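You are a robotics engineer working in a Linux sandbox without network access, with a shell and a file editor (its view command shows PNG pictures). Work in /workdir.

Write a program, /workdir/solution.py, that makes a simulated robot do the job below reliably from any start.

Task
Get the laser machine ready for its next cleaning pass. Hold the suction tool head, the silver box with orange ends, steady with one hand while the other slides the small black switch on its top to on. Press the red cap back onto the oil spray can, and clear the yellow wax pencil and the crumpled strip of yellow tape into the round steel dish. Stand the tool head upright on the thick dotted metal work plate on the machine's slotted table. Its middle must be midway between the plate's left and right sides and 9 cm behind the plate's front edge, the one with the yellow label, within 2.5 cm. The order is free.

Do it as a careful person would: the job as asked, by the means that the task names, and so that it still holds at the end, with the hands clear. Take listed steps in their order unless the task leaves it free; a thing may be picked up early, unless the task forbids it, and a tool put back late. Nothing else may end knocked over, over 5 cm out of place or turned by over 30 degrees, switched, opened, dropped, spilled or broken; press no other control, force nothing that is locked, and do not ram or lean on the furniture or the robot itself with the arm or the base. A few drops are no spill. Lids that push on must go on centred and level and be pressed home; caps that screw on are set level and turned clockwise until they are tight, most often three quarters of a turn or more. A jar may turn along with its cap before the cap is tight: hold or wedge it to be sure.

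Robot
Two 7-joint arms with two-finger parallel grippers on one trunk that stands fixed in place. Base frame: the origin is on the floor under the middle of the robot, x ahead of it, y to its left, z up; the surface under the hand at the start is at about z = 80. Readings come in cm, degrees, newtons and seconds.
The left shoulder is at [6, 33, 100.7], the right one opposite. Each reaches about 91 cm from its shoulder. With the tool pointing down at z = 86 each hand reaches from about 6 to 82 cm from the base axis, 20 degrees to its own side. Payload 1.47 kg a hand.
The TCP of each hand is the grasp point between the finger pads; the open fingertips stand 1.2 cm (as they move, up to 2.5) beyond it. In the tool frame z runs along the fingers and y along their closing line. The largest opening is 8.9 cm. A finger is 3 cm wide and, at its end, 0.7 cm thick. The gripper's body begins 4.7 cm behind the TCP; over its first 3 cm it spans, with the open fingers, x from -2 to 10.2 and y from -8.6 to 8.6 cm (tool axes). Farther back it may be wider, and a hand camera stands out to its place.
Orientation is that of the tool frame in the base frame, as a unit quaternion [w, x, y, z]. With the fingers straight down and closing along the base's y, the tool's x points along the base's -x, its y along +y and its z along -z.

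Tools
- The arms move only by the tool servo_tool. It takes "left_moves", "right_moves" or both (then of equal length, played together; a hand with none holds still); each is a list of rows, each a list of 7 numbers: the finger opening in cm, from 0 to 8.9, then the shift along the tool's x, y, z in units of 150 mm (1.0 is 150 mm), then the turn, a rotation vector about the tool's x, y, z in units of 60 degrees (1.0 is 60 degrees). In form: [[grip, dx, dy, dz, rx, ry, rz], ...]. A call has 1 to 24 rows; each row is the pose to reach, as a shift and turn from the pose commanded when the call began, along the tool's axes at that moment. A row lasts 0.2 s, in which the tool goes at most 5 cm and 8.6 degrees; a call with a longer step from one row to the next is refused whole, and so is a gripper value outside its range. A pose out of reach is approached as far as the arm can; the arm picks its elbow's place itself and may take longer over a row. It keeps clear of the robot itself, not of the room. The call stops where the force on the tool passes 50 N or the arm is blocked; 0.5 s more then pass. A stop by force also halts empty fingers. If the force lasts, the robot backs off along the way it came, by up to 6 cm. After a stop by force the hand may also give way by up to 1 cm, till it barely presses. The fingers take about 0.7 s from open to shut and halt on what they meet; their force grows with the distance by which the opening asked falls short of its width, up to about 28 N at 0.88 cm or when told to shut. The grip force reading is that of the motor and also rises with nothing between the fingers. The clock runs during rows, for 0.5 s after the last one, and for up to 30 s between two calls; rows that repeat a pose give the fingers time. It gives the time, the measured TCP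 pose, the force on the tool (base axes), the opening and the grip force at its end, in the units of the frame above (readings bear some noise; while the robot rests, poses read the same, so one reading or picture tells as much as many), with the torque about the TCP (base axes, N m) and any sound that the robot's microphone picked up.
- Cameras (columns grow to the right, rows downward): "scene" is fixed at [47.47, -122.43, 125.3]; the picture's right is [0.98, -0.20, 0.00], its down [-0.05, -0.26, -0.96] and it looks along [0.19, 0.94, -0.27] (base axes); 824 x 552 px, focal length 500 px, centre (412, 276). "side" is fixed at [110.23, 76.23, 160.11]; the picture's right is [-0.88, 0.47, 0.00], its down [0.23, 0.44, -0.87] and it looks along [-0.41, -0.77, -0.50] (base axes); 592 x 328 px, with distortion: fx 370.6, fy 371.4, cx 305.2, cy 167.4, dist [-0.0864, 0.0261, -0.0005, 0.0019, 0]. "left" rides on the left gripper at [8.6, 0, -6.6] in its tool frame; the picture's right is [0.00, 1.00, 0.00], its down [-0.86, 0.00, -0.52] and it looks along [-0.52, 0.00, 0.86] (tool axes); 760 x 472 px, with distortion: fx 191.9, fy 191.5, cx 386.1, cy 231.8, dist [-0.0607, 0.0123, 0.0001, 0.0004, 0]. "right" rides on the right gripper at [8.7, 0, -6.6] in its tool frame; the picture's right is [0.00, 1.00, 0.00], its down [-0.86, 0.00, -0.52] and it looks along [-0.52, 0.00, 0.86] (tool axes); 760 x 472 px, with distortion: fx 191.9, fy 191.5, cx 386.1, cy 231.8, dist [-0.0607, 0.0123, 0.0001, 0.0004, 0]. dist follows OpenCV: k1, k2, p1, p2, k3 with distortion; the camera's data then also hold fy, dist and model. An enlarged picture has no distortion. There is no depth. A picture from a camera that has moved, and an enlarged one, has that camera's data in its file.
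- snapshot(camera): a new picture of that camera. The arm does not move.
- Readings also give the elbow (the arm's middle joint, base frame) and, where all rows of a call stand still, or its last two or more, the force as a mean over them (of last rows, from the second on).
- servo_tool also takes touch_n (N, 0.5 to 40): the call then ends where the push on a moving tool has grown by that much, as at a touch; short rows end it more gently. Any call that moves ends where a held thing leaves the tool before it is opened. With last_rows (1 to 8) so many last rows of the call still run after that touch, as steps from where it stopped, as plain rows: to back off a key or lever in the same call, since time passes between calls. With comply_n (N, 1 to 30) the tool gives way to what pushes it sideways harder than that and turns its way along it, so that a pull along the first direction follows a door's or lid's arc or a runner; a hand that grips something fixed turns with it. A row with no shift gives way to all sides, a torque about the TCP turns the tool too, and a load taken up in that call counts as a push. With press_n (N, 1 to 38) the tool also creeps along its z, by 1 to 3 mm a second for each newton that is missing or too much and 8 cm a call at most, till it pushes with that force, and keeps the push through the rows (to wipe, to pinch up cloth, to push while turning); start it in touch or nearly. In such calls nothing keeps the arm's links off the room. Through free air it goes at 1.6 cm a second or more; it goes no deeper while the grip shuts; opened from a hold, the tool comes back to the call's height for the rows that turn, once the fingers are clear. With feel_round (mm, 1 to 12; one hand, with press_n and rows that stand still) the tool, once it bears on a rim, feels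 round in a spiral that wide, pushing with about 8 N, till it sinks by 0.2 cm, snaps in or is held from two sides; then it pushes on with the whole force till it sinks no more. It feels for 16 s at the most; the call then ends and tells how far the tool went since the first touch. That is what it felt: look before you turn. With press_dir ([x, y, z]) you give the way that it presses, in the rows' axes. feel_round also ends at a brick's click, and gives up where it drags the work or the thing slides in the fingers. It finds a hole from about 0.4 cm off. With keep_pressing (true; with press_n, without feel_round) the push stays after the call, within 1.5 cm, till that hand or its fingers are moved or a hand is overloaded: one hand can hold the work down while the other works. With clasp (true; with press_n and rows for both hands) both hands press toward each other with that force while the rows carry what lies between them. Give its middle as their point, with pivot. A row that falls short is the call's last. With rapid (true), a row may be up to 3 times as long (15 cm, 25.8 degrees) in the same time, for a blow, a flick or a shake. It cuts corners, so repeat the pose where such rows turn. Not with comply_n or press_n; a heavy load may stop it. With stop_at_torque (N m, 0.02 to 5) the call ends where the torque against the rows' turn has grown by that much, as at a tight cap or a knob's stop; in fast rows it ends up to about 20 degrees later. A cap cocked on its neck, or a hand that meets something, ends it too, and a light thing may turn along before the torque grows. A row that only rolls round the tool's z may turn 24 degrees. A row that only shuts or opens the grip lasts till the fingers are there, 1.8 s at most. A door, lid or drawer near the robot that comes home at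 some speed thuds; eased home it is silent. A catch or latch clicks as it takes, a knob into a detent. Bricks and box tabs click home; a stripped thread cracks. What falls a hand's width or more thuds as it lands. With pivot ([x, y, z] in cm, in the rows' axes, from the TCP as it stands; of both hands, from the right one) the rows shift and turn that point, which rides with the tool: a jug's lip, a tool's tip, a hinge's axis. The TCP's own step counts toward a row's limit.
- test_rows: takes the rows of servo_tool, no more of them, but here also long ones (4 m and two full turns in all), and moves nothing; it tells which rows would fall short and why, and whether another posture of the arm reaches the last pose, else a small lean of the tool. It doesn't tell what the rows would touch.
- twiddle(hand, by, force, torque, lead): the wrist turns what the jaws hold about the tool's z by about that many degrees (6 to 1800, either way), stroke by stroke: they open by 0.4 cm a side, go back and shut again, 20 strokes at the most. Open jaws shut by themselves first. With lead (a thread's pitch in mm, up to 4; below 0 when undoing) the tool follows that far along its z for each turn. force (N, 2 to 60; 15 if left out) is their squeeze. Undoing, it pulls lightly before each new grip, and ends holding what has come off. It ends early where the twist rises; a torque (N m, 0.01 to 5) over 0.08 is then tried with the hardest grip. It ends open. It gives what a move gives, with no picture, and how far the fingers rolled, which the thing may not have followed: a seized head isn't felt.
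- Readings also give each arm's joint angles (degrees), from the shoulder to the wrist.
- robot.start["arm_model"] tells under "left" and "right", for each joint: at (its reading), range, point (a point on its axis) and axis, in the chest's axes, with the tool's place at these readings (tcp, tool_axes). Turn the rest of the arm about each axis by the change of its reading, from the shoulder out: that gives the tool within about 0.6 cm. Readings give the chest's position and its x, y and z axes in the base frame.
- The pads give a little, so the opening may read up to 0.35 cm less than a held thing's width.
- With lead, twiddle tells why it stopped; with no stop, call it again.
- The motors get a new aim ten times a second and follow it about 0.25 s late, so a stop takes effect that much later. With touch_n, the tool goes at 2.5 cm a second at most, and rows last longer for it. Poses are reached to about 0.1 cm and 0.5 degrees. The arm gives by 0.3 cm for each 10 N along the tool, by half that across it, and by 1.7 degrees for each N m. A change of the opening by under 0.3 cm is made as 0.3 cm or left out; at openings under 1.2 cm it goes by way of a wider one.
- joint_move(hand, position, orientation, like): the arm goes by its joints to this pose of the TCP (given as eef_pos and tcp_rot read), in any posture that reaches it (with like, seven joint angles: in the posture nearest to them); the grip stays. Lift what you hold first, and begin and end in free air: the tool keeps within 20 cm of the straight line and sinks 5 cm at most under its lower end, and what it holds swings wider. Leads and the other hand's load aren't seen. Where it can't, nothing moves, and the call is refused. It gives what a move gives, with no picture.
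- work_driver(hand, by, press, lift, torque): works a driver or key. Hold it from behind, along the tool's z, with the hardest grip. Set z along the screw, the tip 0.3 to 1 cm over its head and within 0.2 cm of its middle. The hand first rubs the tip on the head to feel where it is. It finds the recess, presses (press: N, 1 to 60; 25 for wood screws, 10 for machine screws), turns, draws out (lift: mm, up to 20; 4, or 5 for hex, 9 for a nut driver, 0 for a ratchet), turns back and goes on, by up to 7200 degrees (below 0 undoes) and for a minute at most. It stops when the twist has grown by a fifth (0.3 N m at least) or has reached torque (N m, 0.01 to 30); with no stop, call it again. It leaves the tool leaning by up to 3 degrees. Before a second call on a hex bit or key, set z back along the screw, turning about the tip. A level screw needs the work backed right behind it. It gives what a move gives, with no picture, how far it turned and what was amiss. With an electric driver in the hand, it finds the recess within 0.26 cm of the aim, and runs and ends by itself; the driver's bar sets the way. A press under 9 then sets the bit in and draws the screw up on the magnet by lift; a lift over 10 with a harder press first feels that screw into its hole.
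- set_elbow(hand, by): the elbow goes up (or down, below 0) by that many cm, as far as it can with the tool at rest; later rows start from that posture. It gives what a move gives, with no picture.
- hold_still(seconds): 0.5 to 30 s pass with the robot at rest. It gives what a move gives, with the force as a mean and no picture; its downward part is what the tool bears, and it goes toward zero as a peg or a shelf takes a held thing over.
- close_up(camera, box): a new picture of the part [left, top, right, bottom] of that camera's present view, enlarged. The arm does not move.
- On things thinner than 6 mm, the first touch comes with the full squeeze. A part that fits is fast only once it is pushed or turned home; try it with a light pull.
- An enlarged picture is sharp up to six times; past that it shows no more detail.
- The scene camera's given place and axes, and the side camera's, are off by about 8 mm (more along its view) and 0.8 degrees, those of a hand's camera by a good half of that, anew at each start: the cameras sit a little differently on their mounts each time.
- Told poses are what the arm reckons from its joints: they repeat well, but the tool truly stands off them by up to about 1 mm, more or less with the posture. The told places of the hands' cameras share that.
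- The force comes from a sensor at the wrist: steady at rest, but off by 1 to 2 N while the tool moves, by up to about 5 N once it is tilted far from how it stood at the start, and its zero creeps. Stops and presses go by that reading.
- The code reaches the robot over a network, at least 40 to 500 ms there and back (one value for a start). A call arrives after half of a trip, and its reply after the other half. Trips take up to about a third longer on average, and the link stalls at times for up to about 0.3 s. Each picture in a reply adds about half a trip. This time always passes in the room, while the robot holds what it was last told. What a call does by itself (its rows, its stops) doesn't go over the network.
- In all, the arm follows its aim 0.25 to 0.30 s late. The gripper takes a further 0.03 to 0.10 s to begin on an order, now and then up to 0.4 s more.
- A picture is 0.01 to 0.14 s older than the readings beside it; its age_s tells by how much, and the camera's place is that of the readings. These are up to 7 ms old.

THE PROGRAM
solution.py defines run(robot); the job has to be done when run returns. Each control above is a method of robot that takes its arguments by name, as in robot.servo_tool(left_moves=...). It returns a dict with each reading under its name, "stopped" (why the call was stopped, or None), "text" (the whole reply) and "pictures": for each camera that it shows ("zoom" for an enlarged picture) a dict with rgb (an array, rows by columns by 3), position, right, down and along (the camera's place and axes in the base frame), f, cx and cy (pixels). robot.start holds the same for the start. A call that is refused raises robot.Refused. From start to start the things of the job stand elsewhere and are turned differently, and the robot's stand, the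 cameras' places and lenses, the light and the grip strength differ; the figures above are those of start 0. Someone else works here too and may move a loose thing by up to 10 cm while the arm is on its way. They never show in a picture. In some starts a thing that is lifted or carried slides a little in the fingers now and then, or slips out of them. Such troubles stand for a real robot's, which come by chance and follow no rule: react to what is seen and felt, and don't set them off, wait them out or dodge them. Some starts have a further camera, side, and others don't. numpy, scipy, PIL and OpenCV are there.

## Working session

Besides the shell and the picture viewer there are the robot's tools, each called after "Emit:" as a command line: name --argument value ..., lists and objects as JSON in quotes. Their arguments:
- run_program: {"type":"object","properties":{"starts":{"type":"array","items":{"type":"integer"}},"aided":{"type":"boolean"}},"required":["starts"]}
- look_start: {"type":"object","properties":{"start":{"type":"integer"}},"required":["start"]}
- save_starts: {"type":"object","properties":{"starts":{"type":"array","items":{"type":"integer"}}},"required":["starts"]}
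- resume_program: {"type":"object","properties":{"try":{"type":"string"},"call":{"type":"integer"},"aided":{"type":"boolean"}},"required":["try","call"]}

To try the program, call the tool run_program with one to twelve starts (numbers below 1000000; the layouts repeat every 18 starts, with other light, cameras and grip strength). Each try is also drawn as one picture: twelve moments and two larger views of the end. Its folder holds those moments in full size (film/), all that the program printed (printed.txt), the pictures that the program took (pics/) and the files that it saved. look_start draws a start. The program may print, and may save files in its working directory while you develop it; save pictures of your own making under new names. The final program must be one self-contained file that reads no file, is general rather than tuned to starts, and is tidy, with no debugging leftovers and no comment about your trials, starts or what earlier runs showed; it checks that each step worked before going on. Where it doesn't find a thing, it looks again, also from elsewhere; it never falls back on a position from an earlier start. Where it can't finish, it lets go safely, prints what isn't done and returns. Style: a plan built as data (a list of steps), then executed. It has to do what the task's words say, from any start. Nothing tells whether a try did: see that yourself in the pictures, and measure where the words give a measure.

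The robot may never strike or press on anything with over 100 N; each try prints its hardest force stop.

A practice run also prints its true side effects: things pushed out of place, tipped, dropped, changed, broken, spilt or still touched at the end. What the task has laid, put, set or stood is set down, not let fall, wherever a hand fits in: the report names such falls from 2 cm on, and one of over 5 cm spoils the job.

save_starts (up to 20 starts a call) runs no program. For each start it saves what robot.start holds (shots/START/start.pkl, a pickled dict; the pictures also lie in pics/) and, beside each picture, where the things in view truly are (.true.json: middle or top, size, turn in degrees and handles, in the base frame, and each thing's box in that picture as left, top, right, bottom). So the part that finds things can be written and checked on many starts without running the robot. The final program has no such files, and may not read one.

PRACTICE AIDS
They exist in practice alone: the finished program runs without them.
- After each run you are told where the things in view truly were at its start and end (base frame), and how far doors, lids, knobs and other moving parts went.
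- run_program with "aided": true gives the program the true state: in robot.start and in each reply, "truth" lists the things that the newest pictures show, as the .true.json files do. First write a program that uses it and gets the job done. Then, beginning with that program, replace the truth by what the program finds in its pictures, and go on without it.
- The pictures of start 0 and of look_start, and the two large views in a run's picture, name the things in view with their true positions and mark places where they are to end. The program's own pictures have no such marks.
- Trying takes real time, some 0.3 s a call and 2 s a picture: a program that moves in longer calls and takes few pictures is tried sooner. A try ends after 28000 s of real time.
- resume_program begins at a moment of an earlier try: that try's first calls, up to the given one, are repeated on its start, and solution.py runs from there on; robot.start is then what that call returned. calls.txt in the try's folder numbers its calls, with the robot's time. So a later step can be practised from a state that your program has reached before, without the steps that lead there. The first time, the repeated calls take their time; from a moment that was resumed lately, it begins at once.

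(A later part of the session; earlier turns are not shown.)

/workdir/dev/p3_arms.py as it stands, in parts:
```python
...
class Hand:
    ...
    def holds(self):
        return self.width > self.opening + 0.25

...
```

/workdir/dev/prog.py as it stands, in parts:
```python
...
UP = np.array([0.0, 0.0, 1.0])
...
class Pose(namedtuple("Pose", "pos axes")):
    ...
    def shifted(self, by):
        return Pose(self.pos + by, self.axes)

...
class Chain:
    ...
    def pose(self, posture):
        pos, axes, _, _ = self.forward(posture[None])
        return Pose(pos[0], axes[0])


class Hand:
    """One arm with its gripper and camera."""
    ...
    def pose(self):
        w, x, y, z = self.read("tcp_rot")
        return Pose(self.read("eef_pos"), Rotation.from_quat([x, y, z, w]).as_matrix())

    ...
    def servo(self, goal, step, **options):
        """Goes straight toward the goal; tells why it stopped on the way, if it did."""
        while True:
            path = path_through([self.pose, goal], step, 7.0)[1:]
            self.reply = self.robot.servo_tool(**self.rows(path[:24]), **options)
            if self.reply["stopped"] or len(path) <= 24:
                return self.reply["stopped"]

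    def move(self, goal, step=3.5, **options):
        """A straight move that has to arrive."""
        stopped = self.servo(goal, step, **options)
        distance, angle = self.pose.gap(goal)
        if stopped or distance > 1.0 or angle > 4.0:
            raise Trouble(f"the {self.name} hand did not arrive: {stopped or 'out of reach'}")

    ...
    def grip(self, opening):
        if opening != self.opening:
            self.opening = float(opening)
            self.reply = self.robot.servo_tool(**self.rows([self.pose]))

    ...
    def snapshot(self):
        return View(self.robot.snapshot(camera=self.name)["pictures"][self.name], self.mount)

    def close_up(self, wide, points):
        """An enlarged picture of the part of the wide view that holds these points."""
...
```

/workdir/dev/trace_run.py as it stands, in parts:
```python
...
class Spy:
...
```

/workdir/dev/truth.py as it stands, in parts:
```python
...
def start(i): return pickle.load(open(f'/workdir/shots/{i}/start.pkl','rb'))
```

```bash
cd /workdir; grep -v "joint l\|joint r" runs/009_start0/log.txt | cut -c1-230 | head -105; tail -1 runs/009_start0/log.txt
```

```text
#4 snapshot left pic0
#7 snapshot left pic1
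#9 snapshot left pic2
#11 snapshot left pic3
#13 snapshot left pic4
   > calibrate [ 0.14 -0.42 -0.16] [-0.13 -0.41  0.17] n641
#17 snapshot right pic5
#20 snapshot right pic6
#22 snapshot right pic7
#24 snapshot right pic8
#26 snapshot right pic9
   > calibrate [ 0.04  0.35 -0.24] [ 0.17  0.08 -0.13] n442
   > locate plate n12 0.80 [ 80.23 -31.03  94.  ] 0.0
   > locate head n12 0.90 [ 54.5 -26.8  80. ] 0.1
   > locate head n12 0.01 [ 87.83 -21.57  94.  ] 34.7
   > locate can n12 0.26 [48.9 21.1 80. ] 0.0
   > locate cap n12 1.06 [31.93 14.3  80.  ] 0.0
   > locate cap n12 0.09 [48.87 21.07 93.  ] 0.0
   > locate dish n12 0.36 [28.03 -4.2  80.  ] 0.0
   > find_strips [ 36.06 -50.16  80.4 ] 175.8 L12.7 W1.88 | [ 29.73 -37.65  80.4 ] 27.9 L11.9 W1.40
#30 test left every row is in reach
   > begin left of 4 lean 60 [ 49. -15. 111.] [ 49. -15. 107.] [ 51. -17. 102.] [ 55. -21.  97.] hd -48
#31 t65 servo l  p[ 48.62 -14.41 106.73] F[ 0.5 -0.3 -0.1] M[0.03 0.01 0.  ] w8.87 gf0.0 el[ 11.  27. 129.] q[ 45   5   3 126   1 -12  -1]  
#32 snapshot left pic10
   > locate head n1 1.38 [ 54.6  -26.87  80.  ] 0.4
#33 close_up left pic11
   > polish head zoom 1.46 [ 54.44 -26.82  80.  ] 0.1
#34 t68 servo l  p[ 50.95 -17.33 102.18] F[-0.2 -0.7 -1.3] M[-0.05 -0.13  0.09] w8.87 gf0.0 el[ 15.  23. 127.] q[ 48  16   1 120   2 -16  -2]  
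#35 snapshot left pic12
   > locate head n1 1.15 [ 54.61 -26.79  80.  ] 0.9
#36 close_up left pic13
   > polish head zoom 1.40 [ 54.43 -26.83  80.  ] 0.2
#37 t73 servo l {'touch_n': 4} p[ 54.51 -21.25  96.65] F[ 0.1 -0.5 -0.5] M[-0.01 -0.04  0.04] w8.87 gf0.0 el[ 19.  19. 123.] q[ 48  30   1 109   2 -19  -2]  
#38 snapshot left pic14
   > locate head n1 0.89 [ 54.47 -26.8   80.  ] 0.5
#39 close_up left pic15
   > polish head zoom 0.88 [ 54.42 -26.8   80.  ] 0.1
#40 t76 servo l  p[ 54.5  -21.2   96.68] F[-1.2 -0.1  0.5] M[ 0.18 -0.19  0.4 ] w4.05 gf27.0 el[ 19.  19. 123.] q[ 48  30   1 109   2 -19  -2]  
#42 test right every row is in reach
   > begin right of 3 lean 0 [ 54. -32. 111.] [ 54. -32. 102.] [ 54. -32.  95.] hd 0
#43 t81 servo r  p[ 54.18 -32.25 101.87] F[ 0.4 -0.3  0.1] M[0.03 0.06 0.  ] w8.87 gf0.0 el[ 12. -33. 130.] q[ -4   1   5 108   0  72   1]  
#44 t83 servo r  p[ 54.26 -32.27 101.92] F[ 0.2 -0.3  0.1] M[0.05 0.03 0.  ] w0.0 gf22.8 el[ 12. -33. 130.] q[ -4   1   5 107   0  72   0]  
#45 snapshot right pic16
   > locate head n1 1.18 [ 54.4  -26.83  80.  ] 0.1
#46 close_up right pic17
   > polish head zoom 1.03 [ 54.38 -26.86  80.  ] 0.4
   > slider_travel -0.10
#47 t85 servo r  p[ 54.16 -32.33  96.9 ] F[ 0.2 -0.2  0.3] M[0.03 0.02 0.01] w0.0 gf22.9 el[ 12. -33. 130.] q[ -4   2   5 114   0  64   0]  
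#48 t88 servo r {'touch_n': 2} p[ 54.12 -32.35  94.75] F[ 0.1 -0.1  0.1] M[0.   0.02 0.  ] w0.0 gf22.9 el[ 13. -33. 130.] q[ -4   3   5 116   0  60   0]  stopped in row 13 (right hand): the force on the tool changed by as much as 
#49 t89 servo r  p[ 54.16 -32.35  94.97] F[ 0.3 -0.3 -0.1] M[0.03 0.05 0.  ] w0.0 gf22.9 el[ 13. -33. 130.] q[ -4   3   5 116   0  61   0]  
#50 t93 servo r {'touch_n': 7} p[ 54.2  -34.1   95.04] F[ 0.6  1.  -0.3] M[ 0.02  0.   -0.01] w0.0 gf22.4 el[ 13. -33. 130.] q[ -5   3   4 116   0  61  -2] ['heard: click'] stopped in row 15 (right hand): the force on the tool cha
#51 t94 servo r  p[ 54.14 -32.33  94.92] F[ 0.1 -0.3  0.1] M[0.04 0.01 0.  ] w0.0 gf22.5 el[ 13. -33. 130.] q[ -4   3   5 116   0  61   1]  
#52 t96 servo r  p[ 54.14 -32.39 101.94] F[-0.1  0.   0. ] M[-0.01  0.    0.  ] w0.0 gf23.1 el[ 12. -33. 130.] q[ -4   1   5 108   0  72   0]  
#53 snapshot right pic18
   > locate head n1 1.20 [ 54.24 -26.92  80.  ] -1.1
#54 close_up right pic19
   > polish head zoom 1.08 [ 54.2  -26.92  80.  ] -1.0
   > slider_travel 0.80
#55 t98 servo r  p[ 54.15 -32.37 107.96] F[ 0.1 -0.3 -0.1] M[0.04 0.02 0.  ] w0.0 gf22.0 el[ 12. -33. 130.] q[-4  0  5 98  0 81  1]  
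#56 t99 servo r  p[ 54.18 -32.34 110.98] F[-0.1 -0.5 -0.1] M[0.06 0.   0.  ] w0.0 gf22.9 el[ 12. -33. 130.] q[-4  1  5 92  0 86  1]  
#58 t102 servo l  p[ 54.49 -21.25  96.73] F[ 0.3 -0.4 -0.6] M[-0.02 -0.04  0.01] w8.87 gf0.1 el[ 19.  19. 123.] q[ 48  30   1 109   2 -19  -2]  
#59 t105 servo l  p[ 48.66 -14.54 106.57] F[ 0.5 -0.4 -0.6] M[-0.01 -0.02  0.01] w8.87 gf0.1 el[ 11.  27. 129.] q[ 47   5   1 126   3 -12  -3]  
#60 t107 servo l  p[ 48.65 -14.46 112.72] F[ 0.3 -0.2 -0.5] M[-0.02 -0.03  0.01] w8.87 gf0.0 el[ 10.  29. 130.] q[ 49   0  -1 122   0  -2   0]  
#61 t108 servo l  p[ 48.64 -14.55 115.61] F[ 0.5 -0.3  0.1] M[ 0.04  0.03 -0.01] w8.87 gf0.0 el[  9.  29. 130.] q[ 49  -1  -1 118   0   3   0]  
#66 test right every row is in reach
   > begin right of 8 lean 55 [ 45. -22. 111.] [ 45. -22. 107.] [ 49. -22. 102.] [ 54. -21.  97.] [ 54. -21. 113.] [ 90. -25. 113.] [ 90. -25. 111.] [ 80. -26. 118.] hd 5
#67 t118 servo r  p[ 45.46 -21.98 111.  ] F[ 0.  -0.6  0. ] M[-0.05  0.07  0.07] w8.87 gf0.2 el[-13. -32. 124.] q[  3 -49  15 158  -1  16  16]  
#68 t119 servo r  p[ 45.53 -21.95 106.72] F[ 0.3 -0.5  0. ] M[-0.06  0.11  0.08] w8.87 gf0.0 el[-12. -32. 125.] q[  2 -47  17 164  -2   7  17]  
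#69 snapshot right pic20
   > locate head n1 1.47 [ 54.13 -26.89  80.  ] -2.2
#70 close_up right pic21
   > polish head zoom 1.39 [ 54.02 -26.87  80.  ] -2.8
#71 t121 servo r  p[ 49.13 -21.55 102.21] F[ 0.  -0.2  0. ] M[-0.07  0.06  0.04] w8.87 gf0.1 el[ -6. -28. 128.] q[-12 -34  30 163  -3  -6  22]  
#72 snapshot right pic22
   > locate head n1 1.35 [ 54.02 -26.9   80.  ] -2.6
#73 close_up right pic23
   > polish head zoom 1.34 [ 54.02 -26.9   80.  ] -2.8
#74 t126 servo r {'touch_n': 4} p[ 54.5  -21.36  96.73] F[-0.5 -0.3  0. ] M[-0.08  0.03  0.03] w8.87 gf0.0 el[  5. -24. 129.] q[-49 -19  66 157   1 -22  21]  
#75 snapshot right pic24
   > locate head n1 0.99 [ 54.02 -26.93  80.  ] -2.8
#76 close_up right pic25
   > polish head zoom 0.92 [ 54.   -26.91  80.  ] -2.8
#77 t129 servo r  p[ 54.42 -21.37  96.75] F[-1.   1.8  0.1] M[-0.37  0.09 -0.31] w4.05 gf28.1 el[  5. -24. 129.] q[-49 -19  66 157   1 -22  21]  
#78 t132 servo r  p[ 54.42 -21.46 113.03] F[  0.1  -0.8 -11.4] M[ 0.49 -0.05  0.09] w4.05 gf28.0 el[ -4. -29. 128.] q[-10 -30  23 143  -1  10  15]  
#79 t133 servo r  p[ 58.56 -21.79 113.23] F[0.1 0.1 0.2] M[-0.11  0.1   0.  ] w0.0 gf22.4 el[  0. -29. 130.] q[-14 -22  26 136  -4   8  15] ['heard: thud'] stopped in row 3 (right hand): the held thing left the tool; the commanded
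PRINT Trying to stand the tool head on the work plate: the right hand did not arrive: stopped in row 3 (right hand): the held thing left the tool; the commanded pose is now the measured one
#80 t134 servo r  p[ 58.55 -21.83 113.21] F[ 0.1 -0.3  0.1] M[-0.08  0.1   0.03] w2.99 gf0.1 el[  0. -29. 130.] q[-14 -22  26 136  -4   8  15]  
#82 test right every row is in reach
   > begin right of 8 lean 55 [ 45. -22. 111.] [ 45. -22. 107.] [ 49. -22. 102.] [ 54. -21.  97.] [ 54. -21. 113.] [ 90. -25. 113.] [ 90. -25. 111.] [ 80. -26. 118.] hd 5
#83 t138 servo r  p[ 45.47 -21.72 111.03] F[ 0.1 -0.4  0.1] M[-0.07  0.1   0.06] w8.87 gf0.0 el[-13. -32. 124.] q[  1 -49  17 158  -3  16  19]  
#84 t140 servo r  p[ 45.46 -21.68 106.65] F[ 0.  -0.5  0.1] M[-0.06  0.09  0.07] w8.87 gf0.1 el[-12. -31. 124.] q[  0 -47  20 164  -3   8  21]  
#85 snapshot right pic26
   > locate head n1 0.61 [ 62.46 -28.87  80.  ] -0.5
#86 close_up right pic27
   > polish head zoom 0.55 [ 62.46 -28.82  80.  ] -1.8
PRINT Trying to stand the tool head on the work plate: the head has moved
#87 t142 servo r  p[ 45.46 -21.67 112.72] F[-0.1 -0.3  0. ] M[-0.08  0.06  0.03] w8.87 gf0.0 el[-13. -32. 123.] q[  2 -50  16 156  -3  19  18]  
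#88 t143 servo r  p[ 45.49 -21.71 115.7 ] F[ 0.2 -0.2  0.4] M[-0.09  0.12  0.03] w8.87 gf0.0 el[-13. -32. 124.] q[  2 -50  15 151  -3  24  17]  
#90 test right every row is in reach
   > begin right of 8 lean 75 [ 54. -24. 111.] [ 54. -24. 107.] [ 57. -24. 102.] [ 63. -23.  97.] [ 63. -23. 113.] [ 90. -25. 113.] [ 90. -25. 111.] [ 78. -26. 114.] hd 5
#91 t147 servo r  p[ 53.78 -23.77 106.77] F[ 0.  -0.3  0.6] M[-0.11  0.15  0.07] w8.87 gf0.1 el[  5. -33. 130.] q[ 17 -12   6 160  27 -45 -14]  
#92 snapshot right pic28
   > locate head n1 0.50 [ 63.56 -29.56  80.  ] -2.4
#93 close_up right pic29
   > polish head zoom 0.53 [ 63.22 -29.33  80.  ] 0.1
real 699 cpu 43
```

View /workdir/runs/009_start0/film.png

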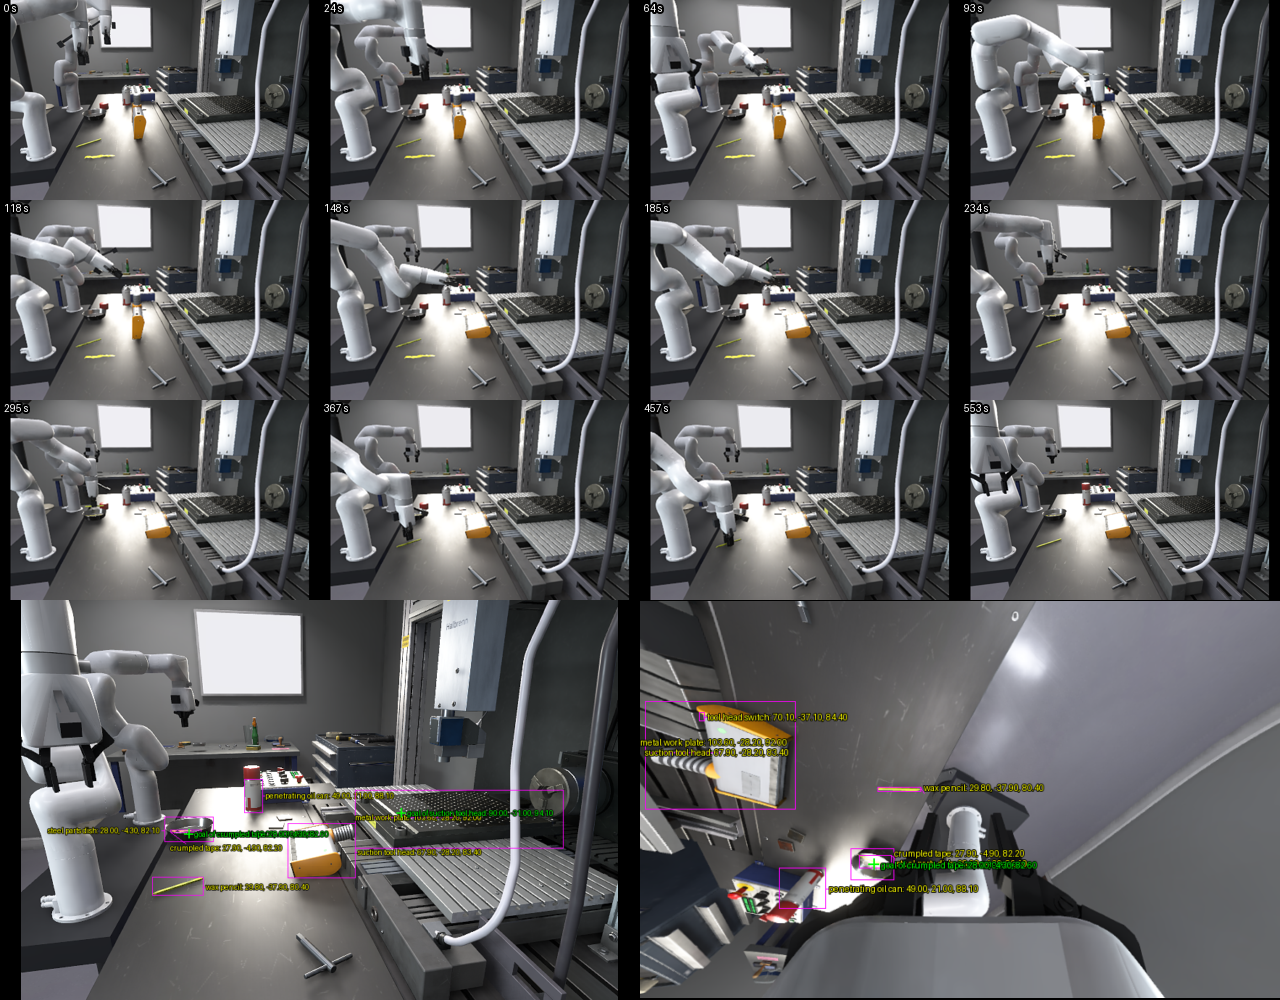

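```bash
cd /workdir; sed -n '72,80p' runs/009_start0/calls.txt; grep -n "" runs/004_start0/log.txt | cut -c1-220 | tail -22; cp solution.py dev/sol_trace.py
cat > dev/probe.py <<'E'
import sys,pickle; sys.path.insert(0,'/workdir/dev')
from prog import *
from trace_run import Spy
def setup(robot,i=0):
    f=open('log.txt','w')
    def log(*a): print(*a,file=f,flush=True)
    s0=pickle.load(open(f'/workdir/shots/{i}/start.pkl','rb'))
    if 'arm_model' not in robot.start: robot.start.update(arm_model=s0['arm_model'])
    spy=Spy(robot,log); L,R=[Hand(spy,n) for n in('left','right')]
    def truth(name='suction tool head',cam='scene'):
        rep=robot.snapshot(camera=cam); t=[t for t in rep['truth'] if t['name']==name]
        log('   TRUTH',[(x['centre'],x.get('yaw'),x.get('tilt'),x.get('handles')) for x in t]); return t[0] if t else None
    return spy,L,R,log,truth
E
cat > solution.py <<'E'
import sys; sys.path.insert(0,'/workdir/dev')
from probe import *
def run(robot):
    spy,L,R,log,truth=setup(robot)
    truth(); R.grip(0); truth()
    p=R.pose
    R.move(p.shifted(1.5*UP),0.5); truth()
    for k in range(3):
        R.reply=spy.hold_still(seconds=2); truth()
    R.move(p.shifted(16*UP),2); truth()
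    spy.r.close_up(camera='scene',box=[280,100,460,340])
    for k in range(3):
        R.reply=spy.hold_still(seconds=1); truth()
    R.servo(R.pose.shifted(np.array([-6,0,0])),2); truth()
    R.servo(R.pose.shifted(np.array([6,0,0])),2); truth()
E
```

```text
72 121.5 s snapshot
73 122.0 s close_up
74 126.2 s servo_tool
75 126.5 s snapshot
76 127.0 s close_up
77 129.1 s servo_tool
78 131.6 s servo_tool
79 133.0 s servo_tool
80 134.3 s servo_tool
11:right p[ 54.18 -32.27  94.88] q[ 111.   -11.1 -106.6  115.7  -12.1   61.7   10. ] el[ 13.21 -37.8  129.19] F[ 0.  -0.2  0.7] M[0.04 0.05 0.  ] w0.0 gf22.1 stop=stopped in row 19 (right hand): the force on the tool cha
12:right p[ 54.19 -32.23  95.12] q[ 110.2  -10.6 -106.   115.7  -11.2   61.8    9.2] el[ 13.1 -37.7 129.2] F[ 0.1 -0.2  0.2] M[0.02 0.02 0.  ] w0.0 gf23.2 stop=None
13:[ 54.14 -32.43  95.11] [ 0.  -0.1  0.1] [ 0.  -0.6 -0.5] []
14:[ 54.18 -32.75  95.11] [-0.2 -0.5  0.2] [-0.2 -0.2 -0.3] []
15:[ 54.12 -32.98  95.1 ] [ 0.2 -0.2  0.2] [ 0.4  0.2 -0.6] []
16:[ 54.16 -33.23  95.14] [0.2 0.5 0.1] [ 0.4 -0.2 -0.4] []
17:[ 54.19 -33.53  95.15] [ 0.6  1.  -0.5] [-0.6  0.5 -0.4] []
18:[ 54.23 -33.76  95.13] [ 0.   0.1 -0.2] [-0.6  0.4 -0.1] ['heard: click']
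19:[ 54.16 -34.04  95.15] [ 0.3 -0.1  0.1] [-0.2 -0.5 -0.4] []
20:[ 54.19 -34.1   95.14] [-0.9  2.5  0.5] [ 0.  -0.4 -0.3] []
21:[ 54.2  -34.19  95.16] [-0.9  4.9  0.2] [ 0.6 -2.2 -0.5] []
22:[ 54.16 -34.26  95.16] [0.  7.3 0.4] [ 0.9 -4.1 -0.2] []
23:[ 54.14 -34.43  95.12] [-0.5  8.9  1.3] [ 1.5 -7.4 -0.6] []
24:[ 54.13 -34.54  95.13] [-1.7 11.3  0.2] [ 1.1 -8.5 -0.3] []
25:right p[ 45.56 -21.23 101.  ] q[ 142.5   84.5 -104.4  162.2  112.7   31.2  -42.7] el[-13.9 -11.3 104.8] F[ 0.1 -0.8  0. ] M[-0.07  0.09  0.11] w8.87 gf0.0 stop=None
26:right p[ 54.6  -21.16  96.78] q[118.2  87.  -94.4 148.  132.   38.3 -54.1] el[ -3.2   -4.8  102.61] F[-0.2 -0.6  0.1] M[-0.07  0.09  0.09] w8.87 gf0.1 stop=None
27:right p[ 54.58 -21.24  96.77] q[118.2  87.  -94.3 148.  131.6  38.1 -54. ] el[ -3.2   -4.8  102.61] F[-1.1 -3.7  1. ] M[0.09 0.29 0.24] w4.05 gf27.7 stop=None
28:right p[ 54.62 -21.11  98.74] q[118.3  85.5 -97.7 147.6 127.7  38.5 -52.9] el[ -3.19  -4.9  103.7 ] F[  0.5  -0.5 -11.3] M[0.51 0.06 0.09] w4.05 gf27.6 stop=None
29:right p[ 54.57 -21.08 113.29] q[ 116.8   77.4 -119.8  139.4   97.4   43.7  -43. ] el[ -2.61  -5.89 109.71] F[  0.3  -0.6 -11.5] M[0.49 0.01 0.09] w4.05 gf27.3 stop=None
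30:right p[ 90.26 -25.22 113.17] q[ 39.5  74.5 -94.1  55.  103.3  40.6 -26.1] el[ 31.08 -19.18 108.92] F[ -0.2  -0.6 -11.5] M[0.49 0.02 0.07] w4.05 gf28.5 stop=None
31:right p[ 90.18 -25.52 110.48] q[ 41.5  75.6 -91.5  58.8 105.3  37.6 -30. ] el[ 30.7  -18.1  108.11] F[ 0.7 -0.6 -7.7] M[0.44 0.   0.04] w4.05 gf28.3 stop=stopped in row 12 (right hand): the force on the tool changed b
32:right p[ 90.18 -25.56 110.51] q[ 41.4  75.3 -91.   58.8 105.8  37.5 -30.6] el[ 30.7  -18.19 108.22] F[ 0.1 -0.6  0. ] M[-0.07  0.09  0.09] w8.87 gf0.0 stop=None
```

Emit:
resume_program --try "009_start0" --call 76 --aided true

```text
start 0: the program ran to its end; ended at 153 s after 24 calls; force stops 0; side effects: tool head tipped; picture: runs/010_start0/film.png
truly, at the start (base frame, cm): suction tool head middle [54.4, -26.8, 89.7], turned -90.0 degrees; tool head switch middle [54.2, -34.6, 92.8], slid to 0.0 (shut 0.0, open 0.9); penetrating oil can middle [48.9, 21.1, 88.1], turned 148.0 degrees; wax pencil middle [29.7, -37.8, 80.4], turned 118.0 degrees; steel parts dish middle [28.0, -4.2, 82.1], turned -8.0 degrees; crumpled tape middle [36.1, -50.3, 80.2], turned 176.0 degrees; metal work plate middle [103.6, -28.2, 92.0], turned -90.0 degrees
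truly, at the end (base frame, cm): suction tool head middle [67.4, -28.5, 83.4], turned -94.0 degrees; tool head switch middle [69.6, -37.4, 84.4], slid to 0.9 (shut 0.0, open 0.9); penetrating oil can middle [48.9, 21.1, 88.1], turned 148.0 degrees; wax pencil middle [29.7, -37.8, 80.4], turned 118.0 degrees; steel parts dish middle [28.0, -4.2, 82.1], turned -8.0 degrees; crumpled tape middle [36.1, -50.3, 80.2], turned 176.0 degrees; metal work plate middle [103.6, -28.2, 92.0], turned -90.0 degrees; sooty test piece middle [56.5, -0.8, 80.4], turned -102.0 degrees; start key middle [52.8, 55.0, 88.1], slid to -0.0 (shut 0.0, open 0.4); stop key middle [52.8, 48.5, 88.1], slid to -0.0 (shut 0.0, open 0.4); rusty test piece middle [60.0, 7.2, 80.4], turned -82.0 degrees; head left key middle [57.4, 56.4, 88.1], slid to -0.0 (shut 0.0, open 0.4)
truly, parts that move: tool head switch slides from 0 (shut) to 9 (open) mm: 0 at the start, 0 to 9 on the way, 9 at the end; load key slides from 0 (shut) to 4 (open) mm: -0 at the start, -0 to -0 on the way, -0 at the end; chuck turn key slides from 0 (shut) to 4 (open) mm: -0 at the start, -0 to -0 on the way, -0 at the end; head up key slides from 0 (shut) to 4 (open) mm: -0 at the start, -0 to -0 on the way, -0 at the end; park key slides from 0 (shut) to 4 (open) mm: -0 at the start, -0 to -0 on the way, -0 at the end; power dial turns from 0 (shut) to 120 (open) degrees: 60 at the start, 60 to 60 on the way, 60 at the end; head down key slides from 0 (shut) to 4 (open) mm: -0 at the start, -0 to -0 on the way, -0 at the end; emergency stop slides from 0 (shut) to 7 (open) mm: 0 at the start, 0 to 0 on the way, 0 at the end
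```

```bash
cd /workdir; cut -c1-150 runs/010_start0/log.txt; grep -o "heard.*\|stopped.*" runs/010_start0/log.txt;  ls runs/010_start0/pics | head -40
```

```text
   TRUTH [([54.1, -26.9, 89.7], -93.0, 0, [[54.5, -21.3, 96.5]])]
#1 t129 servo r  p[ 54.46 -21.31  96.75] F[2.1 2.5 0.1] M[-0.03 -0.08  0.22] w4.05 gf28.0 el[  5. -24. 129.] q[-49 -19  66 157   1 -22  21]  
   TRUTH [([54.1, -26.9, 89.7], -93.0, 0, [[54.5, -21.4, 96.5]])]
#2 t131 servo r  p[ 54.46 -21.38  98.25] F[  0.2  -0.1 -11. ] M[0.5  0.02 0.04] w4.05 gf27.7 el[  3. -25. 129.] q[-41 -20  57 156  -1 -18  22]  
   TRUTH [([53.9, -26.9, 91.0], -93.0, 1, [[54.4, -21.4, 97.9]])]
#3 t134 hold_ r  p[ 54.38 -21.42  98.17] F[  0.2  -0.4 -11.3] M[0.51 0.04 0.05] w4.05 gf27.8 el[  3. -25. 129.] q[-42 -20  58 156   0 -19  22]  
   TRUTH [([54.0, -27.0, 91.1], -93.0, 0, [[54.4, -21.4, 97.9]])]
#4 t137 hold_ r  p[ 54.38 -21.42  98.17] F[  0.2  -0.4 -11.2] M[0.5  0.05 0.05] w4.05 gf27.5 el[  3. -25. 129.] q[-42 -20  58 156   0 -19  22]  
   TRUTH [([54.0, -27.0, 91.1], -93.0, 0, [[54.4, -21.4, 97.9]])]
#5 t140 hold_ r  p[ 54.38 -21.42  98.17] F[  0.3  -0.4 -11.2] M[0.51 0.06 0.05] w4.05 gf28.1 el[  3. -25. 129.] q[-42 -20  58 156   0 -19  22]  
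   TRUTH [([54.0, -27.0, 91.1], -93.0, 0, [[54.4, -21.4, 97.9]])]
#6 t143 servo r  p[ 54.38 -21.09 113.56] F[-0.2  0.4  0.5] M[-0.12  0.13 -0.02] w3.91 gf1.6 el[ -4. -29. 128.] q[-11 -30  25 142   0  11  13] ['heard:
   TRUTH [([68.5, -28.5, 83.4], -95.0, 92, [[75.8, -23.5, 82.9]])]
#7 t145 hold_ r  p[ 54.55 -21.24 112.82] F[ 0.1 -0.5  0.1] M[-0.05  0.09  0.08] w0.0 gf22.8 el[ -4. -29. 128.] q[-10 -30  24 143   1  10  13]  
   TRUTH [([67.4, -28.5, 83.4], -94.0, 76, [[74.4, -23.4, 84.9]])]
#8 t148 hold_ r  p[ 54.56 -21.24 112.82] F[ 0.1 -0.5  0. ] M[-0.06  0.08  0.07] w0.0 gf22.4 el[ -4. -29. 128.] q[-10 -30  24 143   1  10  13]  
   TRUTH [([67.4, -28.5, 83.4], -94.0, 76, [[74.4, -23.4, 84.9]])]
#9 t150 hold_ r  p[ 54.56 -21.24 112.82] F[ 0.1 -0.4  0.2] M[-0.07  0.11  0.05] w0.0 gf21.8 el[ -4. -29. 128.] q[-10 -30  24 143   1  10  13]  
   TRUTH [([67.4, -28.5, 83.4], -94.0, 76, [[74.4, -23.4, 84.9]])]
#10 t151 servo r  p[ 54.03 -21.23 112.87] F[ 0.  -0.3  0.6] M[-0.08  0.13  0.04] w0.0 gf22.5 el[ -4. -29. 128.] q[-10 -31  24 144   1  10  13]  stoppe
   TRUTH [([67.4, -28.5, 83.4], -94.0, 76, [[74.4, -23.4, 84.9]])]
#11 t153 servo r  p[ 60.05 -21.27 112.88] F[ 0.1 -0.6 -0.3] M[-0.06  0.06  0.07] w0.0 gf22.0 el[  2. -29. 130.] q[-18 -19  30 134  -4   8  16]  
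   TRUTH [([67.4, -28.5, 83.4], -94.0, 76, [[74.4, -23.4, 84.9]])]
heard: thud'] 
stopped in row 1 (right hand): the held thing left the tool; the commanded pose is now the measured one
094_zoom.json
094_zoom.png
095_scene.json
095_scene.png
097_scene.json
097_scene.png
099_scene.json
099_scene.png
101_scene.json
101_scene.png
103_scene.json
103_scene.png
105_scene.json
105_scene.png
107_scene.json
107_scene.png
108_zoom.json
108_zoom.png
110_scene.json
110_scene.png
112_scene.json
112_scene.png
114_scene.json
114_scene.png
116_scene.json
116_scene.png
118_scene.json
118_scene.png
```

```bash
cd /workdir; cat > solution.py <<'E'
import sys; sys.path.insert(0,'/workdir/dev')
from probe import *
def run(robot):
    spy,L,R,log,truth=setup(robot)
    R.grip(0)
    p=R.pose
    for k in range(1,9):
        R.servo(p.shifted(2*k*UP),0.7)
        if not R.holds(): break
        if k%4==0: truth()
    for k in range(6):
        if not R.holds(): break
        R.reply=spy.hold_still(seconds=3)
    truth()
    for k in range(1,18):
        if not R.holds(): break
        R.servo(p.shifted(16.5*UP+np.array([2*k,-0.2*k,0])),0.7)
    truth()
E
```

```text
(no output)
```

Emit:
resume_program --try "009_start0" --call 76 --aided true

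```text
start 0: the program ran to its end; ended at 191 s after 36 calls; force stops 0; side effects: tool head is still touched; picture: runs/011_start0/film.png
truly, at the start (base frame, cm): suction tool head middle [54.4, -26.8, 89.7], turned -90.0 degrees; tool head switch middle [54.2, -34.6, 92.8], slid to 0.0 (shut 0.0, open 0.9); penetrating oil can middle [48.9, 21.1, 88.1], turned 148.0 degrees; wax pencil middle [29.7, -37.8, 80.4], turned 118.0 degrees; steel parts dish middle [28.0, -4.2, 82.1], turned -8.0 degrees; crumpled tape middle [36.1, -50.3, 80.2], turned 176.0 degrees; metal work plate middle [103.6, -28.2, 92.0], turned -90.0 degrees
truly, at the end (base frame, cm): suction tool head middle [88.0, -30.3, 106.2], turned -93.0 degrees; tool head switch middle [87.2, -39.0, 109.3], slid to 0.9 (shut 0.0, open 0.9); penetrating oil can middle [48.9, 21.1, 88.1], turned 148.0 degrees; wax pencil middle [29.7, -37.8, 80.4], turned 118.0 degrees; steel parts dish middle [28.0, -4.2, 82.1], turned -8.0 degrees; crumpled tape middle [36.1, -50.3, 80.2], turned 176.0 degrees; metal work plate middle [103.6, -28.2, 92.0], turned -90.0 degrees; slotted table middle [99.4, -30.1, 88.3], slid to 0.0 (shut -0.4, open 19.0); laser head middle [99.2, -39.8, 142.0], slid to 0.0 (shut -4.0, open 5.8); start key middle [52.8, 55.0, 88.1], slid to -0.0 (shut 0.0, open 0.4); stop key middle [52.8, 48.5, 88.1], slid to -0.0 (shut 0.0, open 0.4); second chuck jaw middle [126.7, -36.8, 100.9], slid to 0.0 (shut -0.1, open 1.3); chuck key socket middle [129.3, -34.6, 101.5], turned to -0.0 degrees (shut 0.0, open 1440.0); first chuck jaw middle [126.7, -42.9, 100.9], slid to 0.0 (shut -0.1, open 1.3); head left key middle [57.4, 56.4, 88.1], slid to -0.0 (shut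 0.0, open 0.4); third chuck jaw middle [126.7, -39.8, 95.7], slid to -0.0 (shut -0.1, open 1.3)
truly, parts that move: tool head switch slides from 0 (shut) to 9 (open) mm: 0 at the start, 0 to 9 on the way, 9 at the end; start key slides from 0 (shut) to 4 (open) mm: -0 at the start, -0 to -0 on the way, -0 at the end; stop key slides from 0 (shut) to 4 (open) mm: -0 at the start, -0 to -0 on the way, -0 at the end; head left key slides from 0 (shut) to 4 (open) mm: -0 at the start, -0 to -0 on the way, -0 at the end; slotted table slides from -4 (shut) to 190 (open) mm: 0 at the start, 0 to 0 on the way, 0 at the end; laser head slides from -40 (shut) to 58 (open) mm: 0 at the start, 0 to 0 on the way, 0 at the end; second chuck jaw slides from -1 (shut) to 13 (open) mm: 0 at the start, 0 to 0 on the way, 0 at the end; chuck key socket turns from 0 (shut) to 1440 (open) degrees: -0 at the start, -0 to -0 on the way, -0 at the end
```

```bash
cd /workdir; cut -c1-110 runs/011_start0/log.txt; grep -o "^#[0-9]*\|heard.*\|stopped.*" runs/011_start0/log.txt | grep -B1 -v "^#"
```

```text
#1 t129 servo r  p[ 54.42 -21.37  96.77] F[-1.3  2.2  0.5] M[-0.37  0.12 -0.29] w4.05 gf27.5 el[  5. -24. 129.
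#2 t131 servo r  p[ 54.45 -21.43  98.69] F[  0.   -0.5 -11. ] M[0.48 0.03 0.06] w4.05 gf27.3 el[  3. -25. 129.
#3 t133 servo r  p[ 54.45 -21.26 100.79] F[  0.1  -0.4 -11.3] M[0.49 0.   0.05] w4.05 gf27.4 el[  2. -26. 129.
#4 t134 servo r  p[ 54.38 -21.38 102.74] F[  0.1  -0.4 -11.6] M[ 0.53 -0.02  0.06] w4.05 gf27.3 el[  0. -26. 1
#5 t136 servo r  p[ 54.41 -21.35 104.73] F[  0.1  -0.7 -11.4] M[ 0.53 -0.02  0.09] w4.05 gf27.2 el[ -1. -27. 1
   TRUTH [([54.0, -26.9, 97.7], -93.0, 0, [[54.4, -21.3, 104.5]])]
#6 t138 servo r  p[ 54.38 -21.36 106.79] F[ -0.1  -0.3 -11.4] M[0.49 0.   0.03] w4.05 gf27.3 el[ -2. -28. 129.
#7 t139 servo r  p[ 54.46 -21.47 108.86] F[  0.1   0.1 -11.6] M[ 0.48 -0.02  0.  ] w4.05 gf27.4 el[ -3. -28. 1
#8 t141 servo r  p[ 54.36 -21.28 110.66] F[ -0.1  -0.7 -11.3] M[0.53 0.01 0.08] w4.05 gf27.5 el[ -3. -29. 129.
#9 t143 servo r  p[ 54.47 -21.43 112.87] F[  0.4  -0.4 -11. ] M[ 0.46 -0.01  0.04] w4.05 gf27.4 el[ -4. -29. 1
   TRUTH [([54.1, -27.0, 105.8], -93.0, 0, [[54.5, -21.4, 112.6]])]
#10 t147 hold_ r  p[ 54.48 -21.43 112.82] F[ -0.1  -0.3 -11.3] M[0.5  0.01 0.04] w4.05 gf27.7 el[ -4. -29. 129
#11 t150 hold_ r  p[ 54.48 -21.43 112.82] F[  0.   -0.2 -11.3] M[0.49 0.01 0.02] w4.05 gf28.1 el[ -4. -29. 129
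#12 t154 hold_ r  p[ 54.48 -21.43 112.82] F[ -0.1  -0.1 -11.3] M[0.48 0.   0.02] w4.05 gf27.5 el[ -4. -29. 129
#13 t158 hold_ r  p[ 54.48 -21.43 112.82] F[  0.   -0.2 -11.2] M[0.49 0.02 0.02] w4.05 gf27.9 el[ -4. -29. 129
#14 t162 hold_ r  p[ 54.48 -21.43 112.82] F[ -0.2  -0.4 -11.3] M[0.5  0.   0.05] w4.05 gf27.9 el[ -4. -29. 129
#15 t166 hold_ r  p[ 54.48 -21.43 112.82] F[  0.   -0.3 -11.2] M[0.5  0.03 0.04] w4.05 gf27.8 el[ -4. -29. 129
   TRUTH [([54.0, -27.0, 105.8], -93.0, 0, [[54.5, -21.4, 112.6]])]
#16 t167 servo r  p[ 56.34 -21.51 113.2 ] F[  0.   -0.7 -11.3] M[0.5  0.03 0.07] w4.05 gf27.4 el[ -2. -29. 129
#17 t169 servo r  p[ 58.44 -21.78 113.28] F[ -0.2  -0.5 -11.1] M[0.51 0.02 0.07] w4.05 gf27.5 el[  0. -29. 130
#18 t171 servo r  p[ 60.42 -21.98 113.35] F[  0.   -0.6 -11.6] M[0.53 0.01 0.07] w4.05 gf27.9 el[  2. -29. 130
#19 t172 servo r  p[ 62.41 -22.16 113.33] F[  0.1  -0.5 -11.2] M[0.51 0.03 0.06] w4.05 gf28.1 el[  4. -29. 130
#20 t174 servo r  p[ 64.49 -22.42 113.27] F[  0.2  -0.5 -11.5] M[0.52 0.02 0.07] w4.05 gf27.6 el[  7. -30. 130
#21 t175 servo r  p[ 66.37 -22.5  113.21] F[ -0.2  -0.6 -11.3] M[0.54 0.   0.09] w4.05 gf27.6 el[  9. -31. 130
#22 t176 servo r  p[ 68.41 -22.85 113.3 ] F[  0.3  -0.6 -11. ] M[0.5  0.06 0.07] w4.05 gf27.8 el[ 11. -32. 130
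#23 t178 servo r  p[ 70.46 -23.   113.29] F[  0.1  -0.4 -11.4] M[0.49 0.02 0.03] w4.05 gf28.5 el[ 13. -33. 130
#24 t179 servo r  p[ 72.44 -23.17 113.26] F[  0.   -0.7 -11.3] M[0.5  0.02 0.06] w4.05 gf27.8 el[ 15. -34. 129
#25 t181 servo r  p[ 74.44 -23.28 113.27] F[  0.   -0.4 -11.4] M[0.5  0.02 0.04] w4.05 gf27.5 el[ 17. -35. 128
#26 t182 servo r  p[ 76.37 -23.57 113.39] F[  0.5  -0.9 -10.6] M[0.49 0.07 0.09] w4.05 gf28.1 el[ 19. -36. 128
#27 t183 servo r  p[ 78.4  -23.77 113.14] F[ -0.1  -0.5 -11.4] M[0.5  0.02 0.05] w4.05 gf27.9 el[ 21. -36. 126
#28 t185 servo r  p[ 80.45 -23.96 113.24] F[  0.1  -0.7 -11.3] M[0.52 0.02 0.09] w4.05 gf27.9 el[ 22. -36. 125
#29 t186 servo r  p[ 82.36 -24.17 113.36] F[  0.1  -0.6 -11.3] M[0.5  0.03 0.06] w4.05 gf28.3 el[ 24. -36. 124
#30 t187 servo r  p[ 84.48 -24.32 113.13] F[  0.1  -0.5 -11.1] M[0.53 0.05 0.07] w4.05 gf27.9 el[ 26. -36. 122
#31 t189 servo r  p[ 86.45 -24.65 113.38] F[  0.1  -0.7 -11.3] M[0.52 0.02 0.08] w4.05 gf27.8 el[ 28. -36. 120
#32 t190 servo r  p[ 88.43 -24.73 113.27] F[  0.3  -0.7 -10.9] M[0.51 0.06 0.07] w4.05 gf28.2 el[ 30. -35. 118
   TRUTH [([88.0, -30.3, 106.2], -93.0, 0, [[88.4, -24.7, 113.1]])]
```

```bash
cd /workdir; n=$(grep -n "find_strips" runs/009_start0/log.txt | sed -n 2p | cut -d: -f1); tail -n +$((n-4)) runs/009_start0/log.txt | grep -v "joint l\|joint r\|snapshot\|close_up" | sed 's/ M\[[^]]*\]//; s/ el\[[^]]*\]//; s/ q\[[^]]*\]//; s/stopped in row \([0-9]*\) ([a-z]* hand): the force.*/TOUCH\1/' | cut -c1-200 | awk 'NR<=52'; echo ...; tail -42 runs/009_start0/log.txt | grep -v "joint l\|joint r\|snapshot\|close_up" | sed 's/ M\[[^]]*\]//; s/ el\[[^]]*\]//; s/ q\[[^]]*\]//; s/stopped in row \([0-9]*\) ([a-z]* hand): the force.*/TOUCH\1/' | cut -c1-200
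```

```text
   > begin right of 8 lean 0 [ 36. -50. 111.] [ 36. -50.  94.] [ 36. -50.  85.] [ 36. -50.  82.] [ 36. -50. 111.] [ 28.  -4. 105.] hd 78
#137 t202 servo r  p[ 36.09 -50.19 111.01] F[ 0.5 -0.4  0.1] w3.47 gf0.0  
#138 t204 servo r  p[ 36.1  -50.16  94.42] F[ 0.4 -0.4  0.7] w3.47 gf0.2  
   > find_strips [ 36.12 -50.3   80.4 ] 175.9 L12.5 W1.64 | [ 29.5  -37.81  80.4 ] 27.8 L12.4 W1.41
#140 t206 servo r  p[ 36.14 -50.3   85.37] F[ 0.7 -0.5  0.2] w3.47 gf0.0  
   > find_strips [ 30.7  -52.74  80.4 ] 3.7 L7.8 W0.53 | [ 36.19 -50.3   80.4 ] 175.9 L12.3 W1.53 | [ 30.27 -37.43  80.4 ] 27.4 L10.6 W1.71
#142 t210 servo r {'touch_n': 2} p[ 36.2 -50.3  82.4] F[ 0.3 -0.6  0.7] w3.47 gf0.0  TOUCH14
#143 t211 servo r  p[ 36.2  -50.28  82.52] F[ 0.5 -0.3  0.5] w3.47 gf0.0  
#144 t212 servo r  p[ 36.2  -50.28  82.51] F[ 0.5 -0.5  0.3] w1.39 gf27.7  
#145 t213 servo r  p[ 36.19 -50.29  86.55] F[ 0.7 -0.6 -0.3] w1.39 gf27.6  
#146 test right every row is in reach
   > begin right of 8 lean 0 [ 36. -50.  87.] [ 36. -50.  90.] [28. -5. 90.] [28. -5. 84.] hd -0
#147 t215 servo r  p[ 36.13 -50.26  90.01] F[ 0.3 -0.6  0.1] w1.39 gf28.1  
#148 t220 servo r  p[28.01 -4.89 89.9 ] F[ 0.5 -0.5  0.4] w1.39 gf28.3  
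   > locate dish n1 0.62 [27.9  -4.23 80.  ] 0.0
   > find_strips [28.01 -4.89 87.79] -1.2 L12.3 W1.46
#151 t222 servo r  p[27.91 -4.97 88.47] F[ 0.5 -0.6  0.3] w1.39 gf27.9  
#152 t226 servo r {'touch_n': 2} p[28.   -4.89 84.94] F[ 1.  -0.6  0.9] w1.39 gf27.7  TOUCH17
#153 t226 servo r  p[27.99 -4.94 85.09] F[ 0.4 -0.7  0.3] w1.39 gf28.1  
#154 t228 servo r  p[27.99 -4.93 85.09] F[ 0.5 -0.6  0.3] w2.28 gf0.0  
#155 t230 servo r  p[27.93 -4.93 97.1 ] F[ 0.3 -0.4  0.2] w2.31 gf0.0  
   > find_strips [27.17 -4.87 81.8 ] -0.7 L15.7 W1.42 | [20.85 -5.3  81.8 ] 101.0 L7.3 W1.17
#157 t233 servo r  p[ 27.9   -4.96 103.11] F[ 0.4 -0.7  0.1] w2.31 gf0.0  
#158 t234 servo r  p[ 28.01  -4.91 111.02] F[ 0.6 -0.6  0.1] w2.31 gf0.1  
#160 test right every row is in reach
   > begin right of 8 lean 0 [ 30. -38. 111.] [ 30. -38.  94.] [ 30. -38.  85.] [ 30. -38.  82.] [ 30. -38. 111.] [ 28.  -4. 105.] hd 92
#161 t238 servo r  p[ 29.74 -37.61 111.07] F[ 0.4 -0.6  0. ] w3.54 gf0.0  
#162 t240 servo r  p[ 29.71 -37.71  94.37] F[ 0.6 -0.6  0.5] w3.54 gf0.0  
   > find_strips [ 29.59 -37.79  80.4 ] 27.9 L12.1 W1.02
#164 t242 servo r  p[ 29.62 -37.79  85.38] F[ 0.4 -0.5 -0.1] w3.54 gf0.0  
   > find_strips [ 29.56 -37.75  80.4 ] 27.8 L12.1 W0.91
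#166 t245 servo r {'touch_n': 2} p[ 29.64 -37.78  82.41] F[ 0.1 -0.7  1.2] w3.54 gf0.4  TOUCH14
#167 t246 servo r  p[ 29.58 -37.78  82.57] F[ 0.3 -0.7  0.5] w3.54 gf0.0  
#168 t248 servo r  p[ 29.59 -37.78  82.57] F[ 0.3 -0.7  0.5] w0.85 gf28.4  
#169 t249 servo r  p[ 29.64 -37.76  86.63] F[ 0.6 -0.6  0.2] w0.85 gf27.9  
#170 test right every row is in reach
   > begin right of 6 lean 0 [ 30. -38.  87.] [ 30. -38.  90.] [28. -3. 90.] [28. -3. 84.] hd -1
#171 t251 servo r  p[ 29.6  -37.79  89.94] F[ 0.4 -0.6 -0.2] w0.85 gf27.7  
#172 t254 servo r  p[27.95 -2.8  90.02] F[ 0.6 -0.8  0.2] w0.85 gf28.0  
   > locate dish n1 0.61 [27.9 -4.2 80. ] 0.0
   > find_strips [31.41 -3.77 87.86] 1.7 L8.4 W1.06 | [24.8  -2.67 87.85] -0.2 L6.5 W0.72
#175 t256 servo r  p[26.3  -2.81 88.43] F[ 0.3 -0.6  0.4] w0.85 gf27.8  
#176 t259 servo r {'touch_n': 2} p[26.29 -2.75 86.72] F[ 0.6 -1.   0.8] w0.85 gf27.4  TOUCH9
PRINT Trying to clear the pencil into the dish: the pencil does not get down into the dish
#177 t260 servo r  p[26.27 -2.77 91.73] F[ 0.4 -0.7  0.1] w0.85 gf28.1  
#178 t264 servo r  p[ 29.48 -37.81  91.58] F[ 0.4 -0.3  0.3] w0.85 gf27.3  
#179 t269 servo r {'touch_n': 4} p[ 29.58 -37.84  84.49] F[ 0.4 -0.6  0.2] w0.85 gf27.6  
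#180 t272 servo r {'touch_n': 4} p[ 29.57 -37.79  82.53] F[ 0.6 -0.6  0.6] w0.85 gf27.9  TOUCH9
#181 t273 servo r  p[ 29.56 -37.78  82.53] F[ 0.5 -0.6  0.2] w3.81 gf0.1  
#182 t274 servo r  p[ 29.54 -37.76  88.51] F[ 0.4 -0.8  0.1] w3.81 gf0.1  
#183 t277 servo r  p[ 29.69 -37.61 111.  ] F[ 0.4 -0.6  0.2] w3.81 gf0.0  
#184 test right every row is in reach
...
#309 test left every row is in reach
   > begin left of 8 lean nan [ 32.  14. 111.] [32. 14. 95.] [32. 14. 90.] [32. 14. 83.] [ 32.  14. 111.] [ 49.  21. 105.] hd -20
#310 t499 servo l  p[31.94 14.21 95.18] F[0. 0. 0.] w8.87 gf0.2  
   > locate cap n1 1.58 [32.03 14.23 80.  ] 0.0
#312 t500 servo l  p[32.07 14.15 89.8 ] F[-0.3 -0.2 -0.3] w8.87 gf0.1  
   > locate cap n1 1.47 [32.   14.23 80.  ] 0.0
#314 t504 servo l {'touch_n': 3} p[32.03 14.26 83.17] F[ 0.  -0.1 -0.2] w8.87 gf0.0  
#315 t506 servo l  p[32.02 14.27 83.2 ] F[-0.1  0.1  0.5] w6.12 gf13.4  
#316 test left every row is in reach
   > begin left of 8 lean 0 [32. 14. 83.] [ 32.  14. 102.] [ 42.  27. 102.] [ 49.  21. 102.] [49. 21. 96.] hd -40
#317 t509 servo l  p[ 31.89  14.32 101.91] F[ 0.  -0.2 -0.6] w6.12 gf12.9  
#318 t512 servo l  p[ 42.34  26.59 101.85] F[-0.5 -0.2 -0.1] w6.12 gf13.4  
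   > locate can n1 0.50 [48.87 21.1  80.  ] 0.0
   > polish can zoom 0.47 [48.89 21.12 80.  ] 0.0
#321 t515 servo l  p[ 48.84  21.2  101.9 ] F[-0.1 -0.2 -0.3] w6.12 gf13.1  
   > locate_held_cap 1.24 [48.56 21.46 98.06] -39.8 shift [-0.4   0.   -0.64]
#324 t517 servo l  p[ 49.15  20.77 101.89] F[ 0.  -0.1 -0.4] w6.12 gf13.6  
#325 t522 servo l {'touch_n': 3} p[49.16 20.97 96.4 ] F[-0.4  0.1 -0.2] w6.56 gf27.6  TOUCH24
#326 t524 servo l {'touch_n': 12} p[49.21 20.83 96.29] F[-2.4  1.4  6.8] w6.56 gf27.4  
#327 t526 servo l  p[49.19 20.83 96.3 ] F[ 0.   0.  -0.2] w7.45 gf0.1  
#328 t528 servo l  p[ 49.17  20.85 107.85] F[ 0.1  0.  -0.4] w7.45 gf0.0  
   > locate cap n1 1.60 [48.96 21.09 93.  ] 0.0
#330 t530 servo l  p[ 49.17  20.84 107.84] F[-0.1 -0.3 -0.1] w0.0 gf22.7  
#331 t531 servo l  p[ 48.91  21.1  102.  ] F[-0.1  0.   0.3] w0.0 gf23.1  
#332 t537 servo l {'touch_n': 25} p[ 49.07  21.05 100.11] F[-1.3  0.6  8.1] w0.0 gf21.5  
#333 t541 servo l {'touch_n': 25} p[49.08 21.04 99.96] F[-6.8  2.4 30.6] w0.0 gf21.9 ['heard: snap'] 
#334 t542 servo l  p[49.06 21.05 99.96] F[ 0.7  0.2 18.2] w0.0 gf21.6  
#335 t543 servo l {'touch_n': 2} p[ 48.98  21.07 100.02] F[-0.5  0.4  1.2] w0.0 gf22.1  TOUCH3
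#336 t546 servo l  p[ 49.    21.05 107.84] F[-0.1 -0.1 -0.4] w0.0 gf22.5  
#337 t547 servo l  p[ 48.94  21.05 113.89] F[-0.1  0.2 -0.6] w0.0 gf23.2  
#338 t548 servo l  p[ 48.94  21.05 116.76] F[-0.1  0.2 -0.3] w0.0 gf22.2  
PRINT Not done: stand the tool head on the work plate; clear the pencil into the dish
real 699 cpu 43
```

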